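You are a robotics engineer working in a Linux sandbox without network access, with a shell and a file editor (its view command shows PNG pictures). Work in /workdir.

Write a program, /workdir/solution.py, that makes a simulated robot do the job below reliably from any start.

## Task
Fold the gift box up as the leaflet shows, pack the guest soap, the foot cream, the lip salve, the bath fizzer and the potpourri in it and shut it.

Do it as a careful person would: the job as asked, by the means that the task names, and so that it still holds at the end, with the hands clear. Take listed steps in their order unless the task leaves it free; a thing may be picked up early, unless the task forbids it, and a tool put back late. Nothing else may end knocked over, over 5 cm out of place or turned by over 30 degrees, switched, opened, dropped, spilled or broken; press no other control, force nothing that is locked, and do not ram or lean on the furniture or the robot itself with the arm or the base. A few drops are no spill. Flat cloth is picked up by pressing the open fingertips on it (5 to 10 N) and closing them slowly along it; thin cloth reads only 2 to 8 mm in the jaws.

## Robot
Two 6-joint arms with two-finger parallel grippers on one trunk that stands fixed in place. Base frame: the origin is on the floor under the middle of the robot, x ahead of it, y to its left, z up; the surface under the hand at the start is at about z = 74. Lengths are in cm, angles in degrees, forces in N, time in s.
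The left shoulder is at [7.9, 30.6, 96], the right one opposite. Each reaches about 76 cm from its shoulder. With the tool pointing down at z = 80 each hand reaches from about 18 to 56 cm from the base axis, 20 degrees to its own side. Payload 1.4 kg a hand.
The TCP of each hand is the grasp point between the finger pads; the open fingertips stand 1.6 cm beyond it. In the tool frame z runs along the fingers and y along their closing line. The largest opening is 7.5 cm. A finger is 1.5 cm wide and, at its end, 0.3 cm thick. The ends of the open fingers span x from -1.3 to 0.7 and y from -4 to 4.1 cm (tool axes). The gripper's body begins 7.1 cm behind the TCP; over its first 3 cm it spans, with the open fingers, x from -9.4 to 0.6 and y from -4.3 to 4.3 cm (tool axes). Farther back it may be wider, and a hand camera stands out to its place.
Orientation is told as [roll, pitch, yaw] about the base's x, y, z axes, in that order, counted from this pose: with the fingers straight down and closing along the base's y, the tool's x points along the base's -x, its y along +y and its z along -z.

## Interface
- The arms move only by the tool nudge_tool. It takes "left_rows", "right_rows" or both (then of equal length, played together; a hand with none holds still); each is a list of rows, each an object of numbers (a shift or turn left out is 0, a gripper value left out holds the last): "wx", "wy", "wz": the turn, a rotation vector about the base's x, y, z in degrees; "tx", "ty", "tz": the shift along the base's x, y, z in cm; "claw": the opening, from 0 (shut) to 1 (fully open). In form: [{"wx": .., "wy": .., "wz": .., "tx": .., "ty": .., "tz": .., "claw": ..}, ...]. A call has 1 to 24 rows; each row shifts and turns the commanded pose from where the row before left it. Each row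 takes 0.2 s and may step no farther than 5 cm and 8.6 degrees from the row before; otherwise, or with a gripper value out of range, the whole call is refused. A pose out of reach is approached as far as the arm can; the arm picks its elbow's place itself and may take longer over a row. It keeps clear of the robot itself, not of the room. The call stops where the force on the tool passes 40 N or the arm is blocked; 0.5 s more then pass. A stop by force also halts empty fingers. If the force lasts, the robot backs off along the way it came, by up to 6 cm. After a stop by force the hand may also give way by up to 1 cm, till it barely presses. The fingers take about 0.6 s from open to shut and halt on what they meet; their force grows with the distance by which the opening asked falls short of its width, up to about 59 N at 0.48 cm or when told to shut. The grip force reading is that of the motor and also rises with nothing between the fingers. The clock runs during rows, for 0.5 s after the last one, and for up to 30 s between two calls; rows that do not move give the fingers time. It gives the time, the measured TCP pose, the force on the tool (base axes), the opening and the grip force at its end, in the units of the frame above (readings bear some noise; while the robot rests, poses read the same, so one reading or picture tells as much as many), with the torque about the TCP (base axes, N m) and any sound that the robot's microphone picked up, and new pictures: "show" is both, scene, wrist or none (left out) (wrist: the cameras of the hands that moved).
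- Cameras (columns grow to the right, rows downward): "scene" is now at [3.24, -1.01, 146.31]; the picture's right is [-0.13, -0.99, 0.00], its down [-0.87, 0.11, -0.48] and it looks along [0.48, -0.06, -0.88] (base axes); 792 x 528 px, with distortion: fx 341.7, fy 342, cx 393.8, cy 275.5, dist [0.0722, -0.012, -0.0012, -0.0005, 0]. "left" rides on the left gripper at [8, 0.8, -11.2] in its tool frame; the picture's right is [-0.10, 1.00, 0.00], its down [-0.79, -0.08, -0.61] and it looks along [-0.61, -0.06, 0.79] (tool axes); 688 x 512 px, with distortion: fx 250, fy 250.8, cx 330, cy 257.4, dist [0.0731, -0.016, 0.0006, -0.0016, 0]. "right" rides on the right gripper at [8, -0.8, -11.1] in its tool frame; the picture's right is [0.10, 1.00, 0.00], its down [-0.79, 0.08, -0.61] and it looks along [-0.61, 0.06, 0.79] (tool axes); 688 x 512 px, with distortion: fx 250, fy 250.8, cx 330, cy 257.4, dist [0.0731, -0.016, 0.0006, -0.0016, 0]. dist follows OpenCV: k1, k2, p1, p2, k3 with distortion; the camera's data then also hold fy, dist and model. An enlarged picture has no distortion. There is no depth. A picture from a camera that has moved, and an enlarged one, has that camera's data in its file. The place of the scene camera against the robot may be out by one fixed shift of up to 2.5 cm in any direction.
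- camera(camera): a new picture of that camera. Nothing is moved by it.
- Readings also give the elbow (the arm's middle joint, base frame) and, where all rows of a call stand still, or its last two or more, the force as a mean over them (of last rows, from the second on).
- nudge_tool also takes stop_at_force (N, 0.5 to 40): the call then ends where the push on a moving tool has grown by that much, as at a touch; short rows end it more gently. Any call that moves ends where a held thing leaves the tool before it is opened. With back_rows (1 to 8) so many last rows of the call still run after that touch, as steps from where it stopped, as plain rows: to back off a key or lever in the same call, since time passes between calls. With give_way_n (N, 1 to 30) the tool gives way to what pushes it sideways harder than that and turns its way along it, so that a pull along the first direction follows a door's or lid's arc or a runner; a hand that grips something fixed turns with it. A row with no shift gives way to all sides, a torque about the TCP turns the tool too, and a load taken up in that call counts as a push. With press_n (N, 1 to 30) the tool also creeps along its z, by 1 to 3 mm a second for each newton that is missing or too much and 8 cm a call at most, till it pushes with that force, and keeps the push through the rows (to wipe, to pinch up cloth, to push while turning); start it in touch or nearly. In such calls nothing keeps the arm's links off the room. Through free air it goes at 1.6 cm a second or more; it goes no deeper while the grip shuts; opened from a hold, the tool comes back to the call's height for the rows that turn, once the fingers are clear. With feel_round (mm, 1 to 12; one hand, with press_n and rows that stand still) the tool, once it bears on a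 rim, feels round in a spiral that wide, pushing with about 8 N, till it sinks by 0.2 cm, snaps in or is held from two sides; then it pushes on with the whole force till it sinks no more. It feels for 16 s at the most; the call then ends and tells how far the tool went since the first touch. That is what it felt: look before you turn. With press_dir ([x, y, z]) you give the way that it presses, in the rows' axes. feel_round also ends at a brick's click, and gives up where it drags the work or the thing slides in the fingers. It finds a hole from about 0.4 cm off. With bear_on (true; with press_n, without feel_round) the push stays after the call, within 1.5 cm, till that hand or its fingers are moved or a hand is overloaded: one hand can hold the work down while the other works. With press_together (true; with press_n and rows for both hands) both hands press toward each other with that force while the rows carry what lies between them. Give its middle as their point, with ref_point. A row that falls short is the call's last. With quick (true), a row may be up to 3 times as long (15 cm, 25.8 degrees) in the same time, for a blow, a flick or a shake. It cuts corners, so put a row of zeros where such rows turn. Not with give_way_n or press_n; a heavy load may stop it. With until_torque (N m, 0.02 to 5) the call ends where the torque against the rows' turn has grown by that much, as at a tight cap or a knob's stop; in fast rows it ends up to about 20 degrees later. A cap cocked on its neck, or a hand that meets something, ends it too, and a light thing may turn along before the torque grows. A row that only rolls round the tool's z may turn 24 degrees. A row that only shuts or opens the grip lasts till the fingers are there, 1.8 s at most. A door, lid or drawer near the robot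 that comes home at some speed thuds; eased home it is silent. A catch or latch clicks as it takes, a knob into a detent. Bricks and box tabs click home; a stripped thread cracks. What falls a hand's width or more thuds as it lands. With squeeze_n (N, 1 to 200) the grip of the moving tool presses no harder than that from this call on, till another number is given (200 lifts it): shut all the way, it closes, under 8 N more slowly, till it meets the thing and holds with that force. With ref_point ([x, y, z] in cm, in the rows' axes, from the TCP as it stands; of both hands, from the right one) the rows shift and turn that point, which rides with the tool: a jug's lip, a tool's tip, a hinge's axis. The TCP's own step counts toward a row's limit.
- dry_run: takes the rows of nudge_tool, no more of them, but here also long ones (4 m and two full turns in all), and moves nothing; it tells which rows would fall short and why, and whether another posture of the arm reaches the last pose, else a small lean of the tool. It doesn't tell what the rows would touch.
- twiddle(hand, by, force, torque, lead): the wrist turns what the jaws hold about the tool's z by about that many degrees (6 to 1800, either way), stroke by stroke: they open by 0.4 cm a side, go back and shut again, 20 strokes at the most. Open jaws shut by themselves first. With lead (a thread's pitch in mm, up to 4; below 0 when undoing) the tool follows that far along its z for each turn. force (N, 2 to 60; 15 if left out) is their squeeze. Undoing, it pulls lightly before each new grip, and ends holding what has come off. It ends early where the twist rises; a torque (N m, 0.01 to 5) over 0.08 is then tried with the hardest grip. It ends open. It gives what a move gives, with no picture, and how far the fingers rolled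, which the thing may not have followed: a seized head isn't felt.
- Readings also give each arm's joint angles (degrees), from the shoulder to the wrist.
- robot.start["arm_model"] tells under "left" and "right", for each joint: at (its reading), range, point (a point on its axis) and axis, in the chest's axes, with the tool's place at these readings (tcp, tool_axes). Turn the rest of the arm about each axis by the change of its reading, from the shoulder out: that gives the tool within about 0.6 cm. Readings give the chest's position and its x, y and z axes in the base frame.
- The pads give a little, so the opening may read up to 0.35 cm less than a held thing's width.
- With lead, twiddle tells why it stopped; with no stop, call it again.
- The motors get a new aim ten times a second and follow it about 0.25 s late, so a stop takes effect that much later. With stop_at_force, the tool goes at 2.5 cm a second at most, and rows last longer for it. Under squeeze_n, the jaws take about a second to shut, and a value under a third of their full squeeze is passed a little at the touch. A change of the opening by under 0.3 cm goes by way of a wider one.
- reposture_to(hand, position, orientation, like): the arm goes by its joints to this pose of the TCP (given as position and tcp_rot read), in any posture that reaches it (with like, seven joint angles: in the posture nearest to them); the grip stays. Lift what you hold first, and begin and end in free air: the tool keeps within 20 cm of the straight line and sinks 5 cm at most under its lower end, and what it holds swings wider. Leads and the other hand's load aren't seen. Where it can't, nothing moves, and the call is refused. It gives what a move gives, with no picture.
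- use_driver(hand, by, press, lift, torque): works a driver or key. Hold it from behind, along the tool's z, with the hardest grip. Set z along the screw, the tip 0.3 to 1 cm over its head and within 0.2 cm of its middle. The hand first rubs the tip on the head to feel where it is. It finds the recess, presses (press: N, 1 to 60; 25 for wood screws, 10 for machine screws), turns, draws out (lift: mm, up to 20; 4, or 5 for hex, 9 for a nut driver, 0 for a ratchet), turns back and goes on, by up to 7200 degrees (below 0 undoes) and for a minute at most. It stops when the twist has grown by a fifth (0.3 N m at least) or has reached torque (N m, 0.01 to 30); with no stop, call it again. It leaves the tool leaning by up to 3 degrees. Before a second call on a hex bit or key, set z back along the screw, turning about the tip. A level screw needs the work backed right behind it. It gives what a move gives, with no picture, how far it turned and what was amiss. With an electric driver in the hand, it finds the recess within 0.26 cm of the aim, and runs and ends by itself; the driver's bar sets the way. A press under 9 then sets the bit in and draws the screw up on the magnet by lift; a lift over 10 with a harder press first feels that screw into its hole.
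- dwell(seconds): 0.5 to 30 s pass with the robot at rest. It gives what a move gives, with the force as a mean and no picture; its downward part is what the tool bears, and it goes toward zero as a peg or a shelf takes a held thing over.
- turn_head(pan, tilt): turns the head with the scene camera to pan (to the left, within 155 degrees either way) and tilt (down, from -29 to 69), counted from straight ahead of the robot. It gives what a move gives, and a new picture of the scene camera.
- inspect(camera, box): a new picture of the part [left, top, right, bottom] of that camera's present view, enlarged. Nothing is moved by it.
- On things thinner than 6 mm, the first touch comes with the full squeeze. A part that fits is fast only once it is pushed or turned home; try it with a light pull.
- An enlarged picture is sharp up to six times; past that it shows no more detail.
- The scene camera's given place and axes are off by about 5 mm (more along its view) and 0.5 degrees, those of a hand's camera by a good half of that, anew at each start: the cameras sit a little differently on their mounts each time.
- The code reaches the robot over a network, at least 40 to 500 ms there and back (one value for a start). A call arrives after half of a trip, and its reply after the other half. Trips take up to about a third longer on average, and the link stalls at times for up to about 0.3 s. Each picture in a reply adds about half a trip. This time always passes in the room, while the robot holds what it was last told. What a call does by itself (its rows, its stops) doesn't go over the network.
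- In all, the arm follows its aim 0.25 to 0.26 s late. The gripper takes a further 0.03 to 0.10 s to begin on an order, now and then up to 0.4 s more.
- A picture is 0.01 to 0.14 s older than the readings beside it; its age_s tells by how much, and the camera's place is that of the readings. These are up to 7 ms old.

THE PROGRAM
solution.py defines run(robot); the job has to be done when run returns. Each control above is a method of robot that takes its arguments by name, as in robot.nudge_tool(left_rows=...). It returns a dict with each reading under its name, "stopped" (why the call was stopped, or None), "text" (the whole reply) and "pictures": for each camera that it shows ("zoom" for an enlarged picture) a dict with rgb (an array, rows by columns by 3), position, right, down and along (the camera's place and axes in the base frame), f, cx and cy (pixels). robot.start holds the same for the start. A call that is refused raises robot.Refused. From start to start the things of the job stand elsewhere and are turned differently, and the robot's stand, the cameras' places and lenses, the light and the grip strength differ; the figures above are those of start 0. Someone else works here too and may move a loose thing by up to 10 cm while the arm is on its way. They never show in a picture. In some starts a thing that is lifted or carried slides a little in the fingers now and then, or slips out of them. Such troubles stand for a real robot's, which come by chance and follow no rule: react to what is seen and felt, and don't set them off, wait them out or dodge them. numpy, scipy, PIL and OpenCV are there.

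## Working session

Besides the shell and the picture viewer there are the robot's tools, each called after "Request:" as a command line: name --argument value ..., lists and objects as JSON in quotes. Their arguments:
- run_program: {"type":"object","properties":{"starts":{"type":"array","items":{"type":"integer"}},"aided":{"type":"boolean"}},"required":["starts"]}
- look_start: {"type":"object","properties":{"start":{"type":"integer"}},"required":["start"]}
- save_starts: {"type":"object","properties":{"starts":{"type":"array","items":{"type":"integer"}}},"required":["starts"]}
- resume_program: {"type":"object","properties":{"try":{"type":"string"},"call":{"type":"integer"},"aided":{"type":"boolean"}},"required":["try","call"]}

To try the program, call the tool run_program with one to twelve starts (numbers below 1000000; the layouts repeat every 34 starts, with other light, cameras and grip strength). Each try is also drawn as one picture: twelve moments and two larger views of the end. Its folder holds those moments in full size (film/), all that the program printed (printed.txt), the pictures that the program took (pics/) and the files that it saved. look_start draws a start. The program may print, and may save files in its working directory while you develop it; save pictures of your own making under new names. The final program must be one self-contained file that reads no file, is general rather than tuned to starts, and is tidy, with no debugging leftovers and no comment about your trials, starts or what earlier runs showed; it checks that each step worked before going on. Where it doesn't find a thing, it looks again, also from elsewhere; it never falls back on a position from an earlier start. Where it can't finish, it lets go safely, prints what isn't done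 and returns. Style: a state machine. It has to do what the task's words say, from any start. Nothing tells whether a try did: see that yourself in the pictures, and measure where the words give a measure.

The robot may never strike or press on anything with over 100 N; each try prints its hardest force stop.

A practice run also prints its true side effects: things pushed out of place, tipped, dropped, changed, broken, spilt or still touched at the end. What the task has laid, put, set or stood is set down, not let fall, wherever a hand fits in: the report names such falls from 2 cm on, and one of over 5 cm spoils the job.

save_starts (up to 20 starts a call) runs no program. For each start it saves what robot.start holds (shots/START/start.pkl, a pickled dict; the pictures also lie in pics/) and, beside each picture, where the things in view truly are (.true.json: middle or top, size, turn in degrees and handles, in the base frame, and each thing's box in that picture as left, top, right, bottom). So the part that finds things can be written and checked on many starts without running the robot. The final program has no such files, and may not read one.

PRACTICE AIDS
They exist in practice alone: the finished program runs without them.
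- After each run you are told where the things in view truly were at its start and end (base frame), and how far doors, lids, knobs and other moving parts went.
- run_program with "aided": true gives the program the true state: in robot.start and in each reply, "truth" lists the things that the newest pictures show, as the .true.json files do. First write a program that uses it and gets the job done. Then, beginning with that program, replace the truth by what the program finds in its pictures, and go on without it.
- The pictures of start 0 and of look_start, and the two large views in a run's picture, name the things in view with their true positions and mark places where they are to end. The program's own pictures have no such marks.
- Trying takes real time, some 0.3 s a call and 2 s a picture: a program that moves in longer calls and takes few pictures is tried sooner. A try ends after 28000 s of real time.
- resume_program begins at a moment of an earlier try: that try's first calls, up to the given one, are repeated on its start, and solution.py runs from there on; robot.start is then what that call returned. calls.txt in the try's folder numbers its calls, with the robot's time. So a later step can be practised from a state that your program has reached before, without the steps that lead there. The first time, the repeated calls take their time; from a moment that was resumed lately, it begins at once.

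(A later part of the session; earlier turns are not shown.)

```bash
cd /workdir; ls; wc -l *.py; ls runs | tail -15
```

```text
__pycache__
bench.py
build.py
cl.sh
dev.py
dm.py
ed.py
folding.py
job.py
kin.py
last.sh
lg.sh
lid.sh
mk.sh
mock.py
mont.py
motion.py
old
packing.py
pics
pl.py
runs
sec.sh
sh.sh
shots
sight.py
solution.py
start0
t.py
tm.py
tp.py
vis.py
   123 bench.py
     3 build.py
   123 dev.py
    14 dm.py
     6 ed.py
   316 folding.py
   383 job.py
     5 kin.py
    81 mock.py
    14 mont.py
   322 motion.py
   185 packing.py
    11 pl.py
   350 sight.py
  1673 solution.py
    11 t.py
    24 tm.py
    10 tp.py
    12 vis.py
  3666 total
065_start70
065_start72
065_start73
065_start74
065_start77
066_start20
066_start21
066_start22
066_start23
066_start24
066_start25
066_start26
066_start27
066_start28
066_start29
```

```bash
cd /workdir; cat packing.py
```

```text
from bench import *


# ---------------------------------------------------------------- the things to pack

GRIP_HEIGHT = .35


class Grip:
    """A way to hold an item: the fingers lean toward the heading, and the jaws close across it."""

    def __init__(self, item, across, lean):
        self.item, self.across, self.lean = item, across, lean
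        self.width = item.size[1 if across % 180 == 0 else 0]
        self.rise = UP * (GRIP_HEIGHT + .9 * sind(lean))

    def axes(self, heading):
        way = between(X, Y, heading)
        return tool_axes(between(-UP, way, self.lean), -way)

    def hand_room(self, spots, heading, opening, obstacles):
        """For each spot, how far the nearest obstacle is from the fingers and the camera."""
        points = (obstacles - (spots + self.rise)[:, None]) @ self.axes(heading)
        x, y, height = points[..., 0], abs(points[..., 1]), -points[..., 2]
        fingers = np.maximum.reduce([-height, x - .95, (-1 - .9 * height - x) * .74,
                                     y - np.minimum(opening / 2 + .3 + .025 * height ** 2, 4.8)])
        return np.minimum(fingers, np.linalg.norm(points - CAMERA, axis=-1) - 2.8).min(1)

    def item_room(self, spots, heading, obstacles):
        """For each spot, how far the nearest obstacle is from the item."""
        points = ((obstacles - spots[:, None]) @ turn(UP * (heading - self.across)))[..., :2]
        if self.item.round:
            return np.linalg.norm(points, axis=-1).min(1) - self.width / 2
        return (abs(points) - self.item.size[:2] / 2).max(-1).min(1)


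class Packing(Bench):
    """Finds, picks up and sets down the five items."""

    def seek(self, item):
        """Look for an item where it was, then with the arms out of the way and the head turned."""
        if item.centre is not None and self.spot_in(item, self.eyes.close(item.centre[None], 65), item.centre):
            return
        self.park()
        if not any(self.spot_in(item, self.eyes.wide(pan)) for pan in PANS):
            raise Trouble(f'the {item.name} is not to be seen')

    def spot_in(self, item, picture, near=None):
        """Find an item in the box, where a wall may hide a part of it, or on the table."""
        boxed = near is not None and self.over_base(near)
        return boxed and item.find(picture, TABLE + CARD, near, 4, 1.3) or item.find(picture, TABLE, near)

    def over_base(self, point):
        return abs(self.box.local(point)[:2]).max() < HALF_WIDTH

    def is_packed(self, item):
        """Whether it lies in the box, clear of where the wings and the flap come down."""
        rim = self.box.local(item.rim())
        return abs(rim[:, 0]).max() < 7.9 + item.leeway and abs(rim[:, 1] - .5).max() < 8.2 + item.leeway

    def obstacles(self, item):
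        """Points on the other items and on those parts of the card that stand up."""
        card = self.box.at(Shape(self.angles).surface())
        others = [other.centre + (other.rim() - other.centre) * share + UP * z
                  for other in self.items if other is not item for share, z in ((1, 1), (1, other.size[2]), (.5, other.size[2]))]
        return np.concatenate([card[card[:, 2] > TABLE + 1], *others])

    def plan(self, arm, item, spots, costs, lengthwise, leans, room):
        """The best grip, its heading, and the spot and heading for setting down, or None."""
        obstacles, picks = np.vstack([self.obstacles(item), self.leaflet]), []
        acrosses = [0] if item.round else [0, 180] if item.size[0] > 6.2 else [0, 90, 180, 270]
        for across, lean in itertools.product(acrosses, leans):
            grip = Grip(item, across, lean)
            for skew in range(0, 360, 15) if item.round else (0, -12, 12, -24, 24):
                heading = item.yaw + across + skew
                straight = between(X, Y, heading) @ arm.outward(item.centre)
                free = grip.hand_room(item.centre[None], heading, grip.width + 1.6, obstacles)[0]
                if straight > -.3 and free > -.4:
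                    cost = lean / 60 - straight / 2 - min(free, 1.2) + grip.width / 5 + (0 if item.round else abs(skew) / 15)
                    picks.append((cost, heading, grip))
        settings = {}
        for spare, (_, heading, grip) in itertools.product((1.5, 0), sorted(picks, key=lambda pick: pick[0])):
            if arm.reaches(item.centre + grip.rise, grip.axes(heading), spare):
                if grip not in settings:
                    settings[grip] = self.setting(arm, grip, spots, costs, lengthwise, room, obstacles)
                if settings[grip]:
                    return grip, heading, *settings[grip]
        return None

    def setting(self, arm, grip, spots, costs, lengthwise, room, obstacles):
        """The best spot and heading for setting an item down from this grip, or None."""
        obstacles = obstacles[((obstacles > spots.min(0) - 18) & (obstacles < spots.max(0) + 18)).all(1)]
        obstacles = np.vstack([obstacles, ZERO])
        headings = np.arange(0, 360, 15) if lengthwise is None else bearing(lengthwise) + grip.across + np.array([0, 180])
        choices = []
        for heading in headings:
            straight = between(X, Y, heading) @ arm.outward(spots.mean(0))
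            if straight > (.6 if lengthwise is None else -.2):
                free = np.minimum(grip.item_room(spots, heading, obstacles[obstacles[:, 2] < TABLE + 9]),
                                  grip.hand_room(spots, heading, grip.width + .6, obstacles))
                choices += [(cost - min(gap, room) - straight, heading, spot)
                            for spot, cost, gap in zip(spots, costs, free) if gap > room / 3 - .3]
        for _, heading, spot in sorted(choices, key=lambda choice: choice[0])[:150]:
            if arm.reaches(spot + grip.rise, grip.axes(heading)):
                return spot, heading
        return None

    def transfer(self, arm, grip, heading, spot, last_heading):
        """Pick an item up and set it down, if the hand's camera shows it still where it had been seen."""
        item, seen, yaw = grip.item, grip.item.centre, grip.item.yaw
        obstacles = self.obstacles(item)
        opening = grip.width + 1.6
        room = grip.hand_room(seen[None], heading, opening, np.vstack([obstacles, self.leaflet]))[0]
        opening = min(OPEN, opening + np.clip(room, -.6, 1.6))
        self.fly(arm, seen + 8 * UP, grip.axes(heading), opening, obstacles)
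        item.doubted = not self.spot_in(item, self.eyes.hand(arm), seen) and not item.doubted
        spin = 0 if item.round else (item.yaw - yaw + 45) % 90 - 45
        if item.doubted or np.linalg.norm(item.centre - seen) > 2 or abs(spin) > 12:
            return
        tip, R = item.centre + grip.rise, grip.axes(heading + spin)
        self.move({arm: [Aim(tip + 6 * UP, R), Aim(tip + 2.5 * UP)]})
        if arm.seen_tip[2] - arm.tip[2] > 1.2:
            raise Trouble(f'the fingers do not get down to the {item.name}')
        self.move({arm: [Aim(tip), STAY, Aim(width=0)] + 5 * [STAY]}, step=.7, squeeze_n=20)
        self.check_grip(arm, grip.width - .7 if item.round else 1.5, grip.width + 1, item.name)
        try:
            self.move({arm: [Aim(tip + 2 * UP)]}, step=1)
            self.set_down(arm, grip, spot, last_heading, obstacles)
        except Trouble:
            if arm.holds:
                self.set_down(arm, grip, seen, heading, obstacles)
            raise

    def set_down(self, arm, grip, spot, heading, obstacles):
        """Bring the held item to the spot, making up for where it sits in the jaws, and let go once it stands."""
        item, tip, R = grip.item, spot + grip.rise, grip.axes(heading)
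        self.fly(arm, tip + UP * (7.5 if self.over_base(spot) else 2), R, 0, obstacles, (item.size[0] - 4) / 2)
        slide = ZERO
        if grip.lean <= 25 and item.find(self.eyes.hand(arm), arm.seen_tip[2] - grip.rise[2], arm.seen_tip, 3):
            way = between(X, Y, heading)
            slide = way * np.clip((item.centre - arm.seen_tip) @ way, -2, 2)
        tip = tip - slide
        self.move({arm: [Aim(arm.tip - slide), Aim(tip + 1.5 * UP)]}, step=1.2)
        self.move({arm: [Aim(tip), Aim(force=-2 * UP), STAY, Aim(force=ZERO)]}, step=.4)
        arm.holds = False
        self.move({arm: [Aim(width=arm.opening + 1.1), STAY, STAY, STAY, Aim(tip + 3 * UP)]}, step=1)
        item.centre, item.yaw = spot, heading - grip.across
        self.rise(arm, 9)

    def fly(self, arm, tip, R, width, obstacles, hang=0):
        """Travel to a pose in front of the leaflet, and no higher than it takes to clear what lies on the way."""
        def drawn_in(point):
            way = arm.outward(point)
            return point - way * max(0, point[0] - CLEAR_AHEAD) / way[0]

        def raised(point):
            return np.r_[point[:2], max(level, point[2])]

        poses = [arm.chain.forward(q)[:2] for q in np.linspace(arm.q, arm.chain.posture(tip, R)[0], 14)[1:-1]]
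        poses += [(drawn_in(at), turned) for at, turned in poses]
        level = max(obstacles[np.linalg.norm((obstacles - at - turned @ part)[:, :2], axis=1) < 6.5, 2].max(initial=TABLE)
                    - (turned @ part)[2] + below for at, turned in poses for part, below in ((ZERO, 2.8 + hang), (CAMERA, 4)))
        if np.linalg.norm(raised(drawn_in(arm.tip)) - arm.tip) > .1:
            self.move({arm: [Aim(raised(arm.tip)), Aim(raised(drawn_in(arm.tip)))]}, step=2.5)
        self.travel({arm: Aim(raised(drawn_in(tip)), R, width)})
        if np.linalg.norm(arm.tip - tip) > .1:
            self.move({arm: [Aim(raised(tip)), Aim(tip)]}, step=2.5)

    def set_aside(self, arm, item, spots):
        """Move an item to the nearest free one of these spots on the table."""
        costs = np.linalg.norm(spots - item.centre, axis=1) / 15
        plan = len(spots) and self.plan(arm, item, spots, costs, None, (0, 10, 20, 25, 30, 35, 40, 44, 48), 3.5)
        if not plan:
            raise Trouble(f'no way to move the {item.name}')
        self.transfer(arm, *plan)

    def plan_packing(self, item):
        spots = grid(np.arange(-6, 6.1, .5), np.arange(-6, 6.1, .5), 0) + item.spot % .5
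        half = item.size[:2] / 2 if item.lengthwise is not Y else item.size[1::-1] / 2
        spots = spots[(abs(spots[:, :2] - [.2, .4]) + half < 6.95).all(1)]
        lengthwise = None if item.round else self.box.axes @ item.lengthwise
        off = np.linalg.norm(spots - item.spot, axis=1)
        plans = (self.plan(self.fore, item, self.box.at(spots[off < reach]), .6 * off[off < reach], lengthwise, (10, 15, 20, 25), .8)
                 for reach in (.8, 1.6, 15))
        return next(filter(None, plans), None)
```

```bash
cd /workdir; cat job.py; cat bench.py
```

```text
from folding import *
from packing import *


# ---------------------------------------------------------------- the job

class Job(Folding, Packing):
    """The state machine. Each state does one step, checks it and names the state that follows."""

    TRIES = {'clear': 14, 'drag': 12, 'hand_over': 10, 'pack': 24, 'ears': 8, 'front': 10, 'wings': 12, 'flap': 10}

    def __init__(self, robot):
        super().__init__(robot)
        self.state, self.tries, self.squared, self.packed = 'survey', {}, set(), False

    def advance(self):
        """Run one state, and tell whether to go on. A fit to a picture that shows too little raises ValueError."""
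        self.tries[self.state] = self.tries.get(self.state, 0) + 1
        if self.tries[self.state] > self.TRIES.get(self.state, 6):
            return False
        try:
            self.state = getattr(self, self.state)()
        except (Trouble, ValueError, self.robot.Refused) as trouble:
            print(f'{self.state}: {trouble}')
            self.let_go()
        return self.state != 'done'

    def let_go(self):
        """Free both hands from whatever they touch and take them out of the way."""
        arms = sorted(self.body.arms, key=lambda arm: -arm.force[2])
        for step, arm in itertools.product((self.back_off, self.park), arms):
            try:
                step(arm)
            except (Trouble, self.robot.Refused):
                arm.restart()

    def left_to_do(self):
        folded = self.packed or self.state == 'pack'
        missing = [f'packing the {item.name}' for item in self.items if not (folded and self.is_packed(item))]
        return ', '.join(([] if folded else ['folding the box']) + missing + ['shutting the lid'])

    def back_off(self, arm):
        self.move({each: 3 * [STAY] for each in self.body.arms})
        self.release(arm, min(OPEN, arm.opening + 2), 5)
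        self.rise(arm, 14)

    @property
    def home(self):
        """Where the box stands for most of the work."""
        return self.station(max(37, self.edge + 7), 1)

    @property
    def first_place(self):
        """Where a finger gets at the near edge of the blank: well on the table, or standing out over it."""
        return self.station(max(37, self.edge + (17 if self.edge < 26.5 else 10.5)))

    def find_blank(self):
        for picture in map(self.eyes.wide, PANS):
            outlines = picture.blobs(picture.pink > .6, TABLE)
            if outlines and cv2.contourArea(outlines[0]) > 500:
                break
        else:
            raise Trouble('the blank is not to be seen')
        moments, flat = cv2.moments(outlines[0]), Shape({})
        middle = np.array([moments['m10'], moments['m01'], 0]) / moments['m00']
        yaw = np.degrees(np.arctan2(-2 * moments['mu11'], moments['mu02'] - moments['mu20'])) / 2
        guesses = [Frame(*(middle - 6.5 * hand * between(Y, -X, yaw))[:2], yaw, hand) for hand in (1, -1)]
        found = [picture.search(guess, flat, np.arange(-4, 4.1, .5), np.arange(-8, 9, 2), .7) for guess in guesses]
        self.box = max(found, key=lambda pair: pair[1])[0]

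    def survey(self):
        self.park()
        self.find_blank()
        if self.eyes.level(self.box) < .6:
            raise Trouble('the blank does not look as it should')
        self.find_blank()
        self.edge, self.leaflet = self.eyes.ahead.table_edge(), self.eyes.ahead.leaflet()
        self.aft, self.fore = self.body.arms[::self.box.hand]
        for item in self.items:
            if not self.spot_in(item, self.eyes.ahead):
                self.seek(item)
        return 'calibrate'

    def calibrate(self):
        """Fit each arm's errors to the way its camera sees the blank."""
        for arm in self.body.arms:
            self.look()
            before, own = self.box, np.array([1, arm.side, 1])
            views = []
            for tip, along, camera in (([38, 12, 92], -UP, Y - X), ([38, 5, 82], -UP, Y - X), ([38, 5, 82], [.5, -.5, -1], Y - X),
                                       ([38, 9, 82], -UP, -X), ([38, 9, 82], [.2, -.7, -1], -X), ([47, 10, 82], -UP, Y),
                                       ([30, 5, 82], [0, -.3, -1], Y), ([42, 28, 88], [0, -.4, -1], Y)):
                self.travel({arm: Aim(own * tip, tool_axes(own * along, own * camera), 0 if views else OPEN)})
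                if not views:
                    self.eyes.find_fingertips(arm)
                views.append(self.eyes.hand_pose(arm, self.box))
            self.park()
            self.look()
            if not self.stands_at(before, .4, 1) or not arm.calibrate([view for view in views if view]):
                raise Trouble('the views of the blank do not agree')
        return 'clear'

    def crowded(self, points, margin):
        """Which points lie where the blank or the folding hands will come."""
        goal = self.first_place
        zones = [(self.box.moved((goal.place - self.box.place) * t), (SIDE_END, FRONT_END, FLAP_END)) for t in np.linspace(0, 1, 12)]
        zones += [(place, (16.5, 25, 41)) for place in (goal, self.home, self.station(34.5))]
        inside = np.zeros(len(points), bool)
        for frame, (side, front, back) in zones:
            x, y, _ = frame.local(points).T
            inside |= (abs(x) < side + margin) & (y > -front - margin) & (y < back + margin)
        return inside

    def clear(self):
        """Move one item that lies in the way to the side."""
        for item in self.items:
            if self.crowded(item.rim(), .7).any():
                self.seek(item)
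                arm = self.body.arms[int(item.centre[1] < 0)]
                spots = grid(np.arange(max(30, self.edge + 5), 62, 1.5), arm.side * np.arange(36, 51.1, 1.5), TABLE)
                self.set_aside(arm, item, spots[~self.crowded(spots, 2.2 + np.hypot(*item.size[:2]) / 2)])
                self.park(arm)
                self.seek(item)
                return 'clear'
        return 'drag'

    def drag(self):
        """Slide the blank under two fingertips until it lies square in front of the robot."""
        self.park()
        self.look()
        goal = self.first_place
        if self.stands_at(goal, 1.2, 4):
            return 'near_side'
        self.slide(goal)
        return 'drag'

    def near_side(self):
        self.look()
        if not self.stands_at(self.first_place, 1.4, 5):
            return 'drag'
        self.hold(self.aft, 11.5, 7, 15, -2 * X - 15 * UP)
        section = Section(self.box, -X, -Y, -3 * Y, 22)
        self.lift_side(self.fore, section, 35, 25)
        self.rise(self.aft, 6)
        self.move({self.aft: [Aim(self.aft.tip + self.box.axes @ [-4, 15, 10])]}, step=3)
        self.roll_side(self.fore, section, (max(37, self.edge + 10.5) - self.box.centre[0] - HALF_WIDTH) * X)
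        self.angles['near side'] = 75
        return 'far_side'

    def far_side(self):
        self.park()
        self.look()
        self.measure({'near side': (0, 100)})
        if self.angles['near side'] < 45:
            return 'near_side'
        self.take_wall(self.fore, 'near')
        self.carry(self.fore, self.station(34.5, 2))
        self.move({self.fore: [Aim(force=-(12 if self.edge < 24 else 0) * UP + 2 * X)]})
        self.look()
        section = Section(self.box, X, Y, 6 * Y, 22)
        self.lift_side(self.aft, section, 42, 16)
        self.release(self.fore, 3, 4)
        self.rise(self.fore, 12)
        self.park(self.fore)
        self.roll_side(self.aft, section, (self.home.centre[0] - self.box.centre[0] + HALF_WIDTH) * X)
        self.angles['far side'] = 75
        return 'square_sides'

    def measure_sides(self):
        for place in 2 * ('near', 'far'):
            self.measure({place + ' side': (0, 105)})
            for end in ('front', 'back'):
                self.measure({f'{place} {end} ear': (-30, 120)})

    def check_tray(self):
        """Look at the sides and ears with both hands out of the way, and bring the box back if it has strayed."""
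        self.park()
        self.look()
        self.measure_sides()
        if self.angles['near side'] > 60 and not self.stands_at(self.home, 3, 8):
            self.take_wall(self.fore, 'near')
            self.carry(self.fore, self.home)
            self.release(self.fore)
            self.park()
            self.look()

    def square_sides(self):
        """Bring each side up to a right angle."""
        self.check_tray()
        for place, arm, holder in (('near', self.fore, self.aft), ('far', self.aft, self.fore)):
            angle, sign = self.angles[place + ' side'], SIGN[place]
            if angle < 45:
                return place + '_side'
            if angle < 82 or place not in self.squared:
                self.hold(holder, -sign, -6 * sign, 25, 2 * sign * X - 15 * UP)
                self.push_over(arm, place, 15)
                self.rise(holder, 10)
                self.squared.add(place)
                self.angles.update({place + ' side': 87, place + ' front ear': -12, place + ' back ear': -12})
                return 'square_sides'
        return 'ears'

    def ears(self):
        """Turn in the two ears at one end. The back wall cannot rise past an ear that stands out over its crease."""
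        self.check_tray()
        leeway = self.tries['ears'] / 2
        for end, arm, holder, least in (('back', self.aft, self.fore, 88), ('front', self.fore, self.aft, 81)):
            places = [place for place in ('far', 'near') if self.angles[f'{place} {end} ear'] < least - leeway]
            if places:
                self.hold(holder, 0, -12 * SIGN[end], 20, -14 * UP)
                for place in places:
                    name = f'{place} {end} ear'
                    self.look()
                    self.turn_ear(arm, place, end, 157 + 3 * SIGN[place] + 6 * (self.angles[name] > 60))
                    self.angles[name] = 87
                    self.park(arm)
                self.rise(holder, 10)
                return 'ears'
        return 'front'

    def measure_front(self):
        stages = [(90, 80, 100)] + [(front, min(bend, 55), max(bend - 55, 0)) for front in range(0, 70, 6) for bend in range(0, 130, 9)]
        stages = [{**self.angles, 'front': front, 'top': top, 'inner': inner} for front, top, inner in stages]
        self.angles = self.picture.best_angles(self.box, stages, .5)

    def check_front(self):
        self.park()
        self.look()
        self.measure_front()

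    def front(self):
        """Crease the front wall, or roll it in once it is creased."""
        self.check_front()
        if self.angles['front'] > 80:
            return 'lock'
        self.hold(self.aft, -1.5, 1.6, 29, -2 * Y - 15 * UP)
        self.body.heard = ''
        if self.angles['front'] < 25:
            self.raise_front(self.fore)
            self.angles.update(front=50, top=45, inner=10)
        else:
            self.roll_front(self.fore)
            self.angles.update({'front': 90, 'top': 80, 'inner': 100, 'near side': 89, 'far side': 89,
                                'near front ear': 90, 'far front ear': 90})
        self.rise(self.aft, 12)
        return 'front'

    def lock(self):
        """Press the tabs of the inner wall home. Each clicks; a double wall that keeps standing is locked as well."""
        self.check_front()
        if self.angles['front'] < 80:
            return 'front'
        self.seat_front(self.fore, 22)
        if self.body.heard.count('click') >= 2:
            return 'hand_over'
        self.travel({self.fore: self.box.aim([0, -8.85, 9], -UP, -X, 4)})
        self.move({self.fore: [self.box.aim([0, -8.85, 2.6])]})
        self.pinch_front(self.fore)
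        return 'lock' if self.tries['lock'] < 3 else 'hand_over'

    def hand_over(self):
        """Bring one item round to the front while the lid still lies flat."""
        for item in self.items:
            if self.box.local(item.centre)[1] > -HALF_DEPTH:
                self.park()
                self.seek(item)
                arm = self.body.arms[int(item.centre[1] < 0)]
                spots = self.box.at(grid(np.arange(-9, 9.1, 1.5), np.arange(-24, -14.9, 1.5), 0))
                self.set_aside(arm, item, spots[spots[:, 0] > max(30, self.edge + 4.5)])
                self.park()
                self.seek(item)
                return 'hand_over'
        return 'lid'

    @property
    def lid_slope(self):
        return self.angles['back'] + self.angles['lid']

    @property
    def last_place(self):
        """Where the box stands for the work on its lid and for packing."""
        return self.station(max(38, self.edge + 9.5), 1)

    def measure_lid(self):
        self.look()
        self.measure({'back': (0, 93), 'lid': (0, 96 if self.packed else 60)})
        for name, most in (('near wing', 110), ('far wing', 110), ('flap', 84)):
            self.measure({name: (-15, most)})

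    def hold_for_lid(self, turned=False):
        """Hold the box by its front wall, turned a little if the wrist needs it, and look at the lid."""
        if not self.fore.holds:
            self.park()
            self.look()
            self.take_front(self.fore)
        elif self.box.local(self.aft.tip)[1] < 30:
            self.move({self.aft: [Aim(self.aft.tip + self.box.axes @ [-2, 12, 1])]})
        self.park(self.aft)
        goal = self.last_place.moved(UP * turned * self.box.hand * (self.last_place.centre[0] - 19))
        if not self.stands_at(goal, 1.5, 4):
            self.move({self.fore: [Aim(force=ZERO)]})
            self.carry(self.fore, goal)
        self.move({self.fore: [Aim(force=-8 * UP)]})
        self.measure_lid()

    def lid(self):
        """Crease the back wall and the lid."""
        self.hold_for_lid()
        if self.lid_slope > 50:
            return 'wings'
        if self.lid_slope > 25:
            self.take_flap(self.aft)
        else:
            self.scoop_flap(self.aft, self.fore)
        self.crease_lid(self.aft)
        self.angles.update(back=42, lid=28)
        return 'lid'

    def wings(self):
        """Bend one wing of the lid. A wing that stands out would land on the rim of the side."""
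        self.hold_for_lid(turned=True)
        for place in ('far', 'near'):
            name = place + ' wing'
            if name not in self.squared or self.angles[name] < 80 - self.tries['wings']:
                self.turn_wing(self.aft, place, 158 + 8 * (self.angles[name] > 55))
                self.squared.add(name)
                self.angles[name] = 88
                return 'wings'
        return 'flap'

    def flap(self):
        self.hold_for_lid()
        if self.angles['flap'] < 36:
            self.turn_flap(self.aft)
            self.angles['flap'] = 50
            return 'flap'
        self.release(self.fore, 3.6, 9)
        return 'shut' if self.packed else 'pack'

    def pack(self):
        """Put one item into the box, or first to a place from which that can be done."""
        self.park()
        self.look()
        for item in self.items:
            self.seek(item)
        for item in self.items:
            if not self.is_packed(item):
                item.leeway += .2 * self.over_base(item.centre)
                plan = self.plan_packing(item)
                if plan:
                    self.transfer(self.fore, *plan)
                else:
                    spots = grid(np.arange(max(36, self.edge + 5), 50, 1.5), self.fore.side * np.arange(18, 45, 1.5), TABLE)
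                    self.set_aside(self.fore, item, spots[np.linalg.norm(spots - item.centre, axis=1) > 3])
                return 'pack'
        self.packed = True
        return 'shut'

    def shut(self):
        """Shut the lid, and see with the hands clear that it stays shut."""
        self.park()
        self.measure_lid()
        if self.lid_slope > 174:
            return 'done'
        if self.lid_slope < 42:
            return 'lid'
        if self.lid_slope < 100 and (self.angles['flap'] < 30 or not self.stands_at(self.last_place, 4, 10)):
            return 'flap'
        self.raise_back()
        if self.lower_lid() and self.tuck_flap():
            self.press_lid()
            self.angles.update(back=88, lid=93, flap=85)
        self.leave_box()
        return 'shut'


def run(robot):
    job = Job(robot)
    while job.advance():
        pass
    if job.state != 'done':
        job.let_go()
        print(f'Gave up in the step "{job.state}". Not done: {job.left_to_do()}.')
from sight import *


# ---------------------------------------------------------------- the bench

TRAY = [name for name in PANELS if name.endswith(('base', 'side', 'ear', 'front', 'top', 'inner'))]


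class Bench:
    """What is known of the things on the table, and the moves and looks that all steps share."""

    def __init__(self, robot):
        self.robot, self.body = robot, Body(robot)
        self.eyes = Eyes(self.body)
        self.move, self.travel, self.wait = self.body.move, self.body.travel, self.body.wait
        self.box = self.edge = self.leaflet = self.fore = self.aft = self.picture = None
        self.angles = dict.fromkeys(PANELS, 0)
        self.items = [Item('lip salve', (4.2, 4.2, 1.7), (.27, 1), (-.2, .1), (-.6, .2), top_only=True),
                      Item('potpourri', (5, 4.5, 2), (.02, .3), (.08, 1), (4.5, 4.9), X),
                      Item('bath fizzer', (4.8, 4.8, 2), (-1, -.07), (.02, 1), (-4.2, 4.8)),
                      Item('guest soap', (5.8, 4, 2), (-1, -.06), (-1, -.08), (5, -3.3), Y),
                      Item('foot cream', (7.8, 3, 2), (-.03, .16), (-1, -.28), (-2.2, -4.8), X)]

    def station(self, x, y=0):
        """The box standing square at x, and by y toward the side of its lid."""
        return Frame(x, y * self.box.hand, 0, self.box.hand)

    def stands_at(self, goal, reach, swing):
        off = self.box.place - goal.place
        return np.hypot(*off[:2]) < reach and abs(off[2]) < swing

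    def look(self):
        """Find the box again; where that fails, look wider."""
        shape = Shape(self.angles)
        names = TRAY if self.angles['back'] else PANELS
        found = []
        for spread, margin in ((3, 28), (12, 70)):
            picture = self.eyes.close(self.box.at(shape.edges()), margin)
            steps = np.arange(-spread, spread + .1, .75)
            box = picture.search(self.box, shape, steps, 3 * steps, .6, names)[0]
            found.append((picture, *picture.locate(box, shape, (1, .5, .3), names)))
            if found[-1][2] > .6:
                break
        self.picture, box, share = max(found, key=lambda entry: entry[2])
        if share < .38:
            raise Trouble('the box is not to be seen')
        self.box = box

    def measure(self, ranges):
        """Take the angles of hinges that hang together, {hinge: (low, high)}, from the last look."""
        choices = [np.arange(low, high + 1, 3) for low, high in ranges.values()]
        for slack in (.35, .03):
            choices = [{**self.angles, **dict(zip(ranges, values))} for values in itertools.product(*choices)]
            self.angles = self.picture.best_angles(self.box, choices, slack)
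            choices = [self.angles[name] + np.arange(-6, 7) for name in ranges]

    def rise(self, arm, height):
        """Ease off and lift the hand to at least this height over the table."""
        self.move({arm: [Aim(force=ZERO), Aim(arm.tip + max(0, TABLE + height - arm.tip[2]) * UP)]}, step=2.5)

    def park(self, *arms):
        self.travel({arm: Aim([22, 45 * arm.side, 99], turn(UP * 45 * arm.side) @ TOOL_DOWN) for arm in arms or self.body.arms})

    def pressing(self, arm, point, camera, aside=0):
        """Shut fingers on the flat card, leaning aside from the other arm, and back as far as it takes to reach."""
        for lean in range(5, 46, 5):
            R = tool_axes(turn(-arm.side * aside * X) @ between(-UP, arm.outward(point), lean), camera)
            if arm.reaches(point, R):
                return point + UP * (CARD / 2 + .9 * abs(R[2, 0])), R
        raise Trouble('the box is out of reach')

    def press(self, poses, force):
        """Set the fingertips down at {arm: (tip, R)} and bear on them."""
        self.travel({arm: Aim(tip + 8 * UP, R, 0) for arm, (tip, R) in poses.items()}, squeeze_n=200)
        self.move({arm: [Aim(tip + UP)] for arm, (tip, _) in poses.items()})
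        self.move({arm: [Aim(tip), Aim(force=force)] for arm, (tip, _) in poses.items()}, step=.4)

    def hold(self, arm, x, y, aside, force):
        """Hold the box down."""
        self.press({arm: self.pressing(arm, self.box.at([x, y, 0]), -X, aside)}, self.box.axes @ force)

    def slide(self, goal):
        """Slide the card to the goal under a fingertip of each hand, making up for what they slip."""
        def over(arm, point):
            return self.pressing(arm, np.r_[point[:2], TABLE], 2 * arm.side * Y - X)

        points = {self.fore: -11.5 * Y, self.aft: 21 * Y}
        self.press({arm: over(arm, self.box.at(point)) for arm, point in points.items()}, -10 * UP)
        for _ in range(4):
            paths = {}
            for arm, point in points.items():
                shift = goal.at(point) - self.box.at(point)
                pull = 3 * shift / max(2, np.linalg.norm(shift))
                paths[arm] = [Aim(force=pull - 10 * UP), Aim(*over(arm, arm.tip + shift)), STAY]
            self.move(paths, step=1)
            self.box = self.box.moved(.8 * (goal.place - self.box.place))
            self.look()
            if self.stands_at(goal, .7, 2):
                break
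        self.move({arm: [Aim(arm.seen_tip, force=ZERO), Aim(arm.seen_tip + 9 * UP)] for arm in points})

    def carry(self, arm, goal):
        """Slide the box, which goes with this hand, to the goal."""
        spin = turn(UP * (goal.place - self.box.place)[2])
        self.move({arm: [Aim(goal.centre + spin @ (arm.tip - self.box.centre), spin @ arm.R), STAY]}, step=.8, swing=2.5)
        self.box = goal

    def grip(self, arm, aim, low, high):
        """Bring the open jaws over the card and shut them on it."""
        self.move({arm: [aim, STAY, Aim(width=0), STAY, STAY]}, step=1.5, squeeze_n=200)
        self.check_grip(arm, low, high)

    def check_grip(self, arm, low, high, name='card'):
        if arm.opening >= high:
            self.wait(1)
        arm.holds = low < arm.opening < high
        if not arm.holds:
            raise Trouble(f'the {name} is not in the jaws')

    def release(self, arm, width=3, distance=8):
        """Ease off, open the jaws and draw them back."""
        arm.holds = False
        self.move({arm: [Aim(force=ZERO), Aim(width=width), STAY, STAY, Aim(arm.tip - distance * arm.R[:, 2])]})
```

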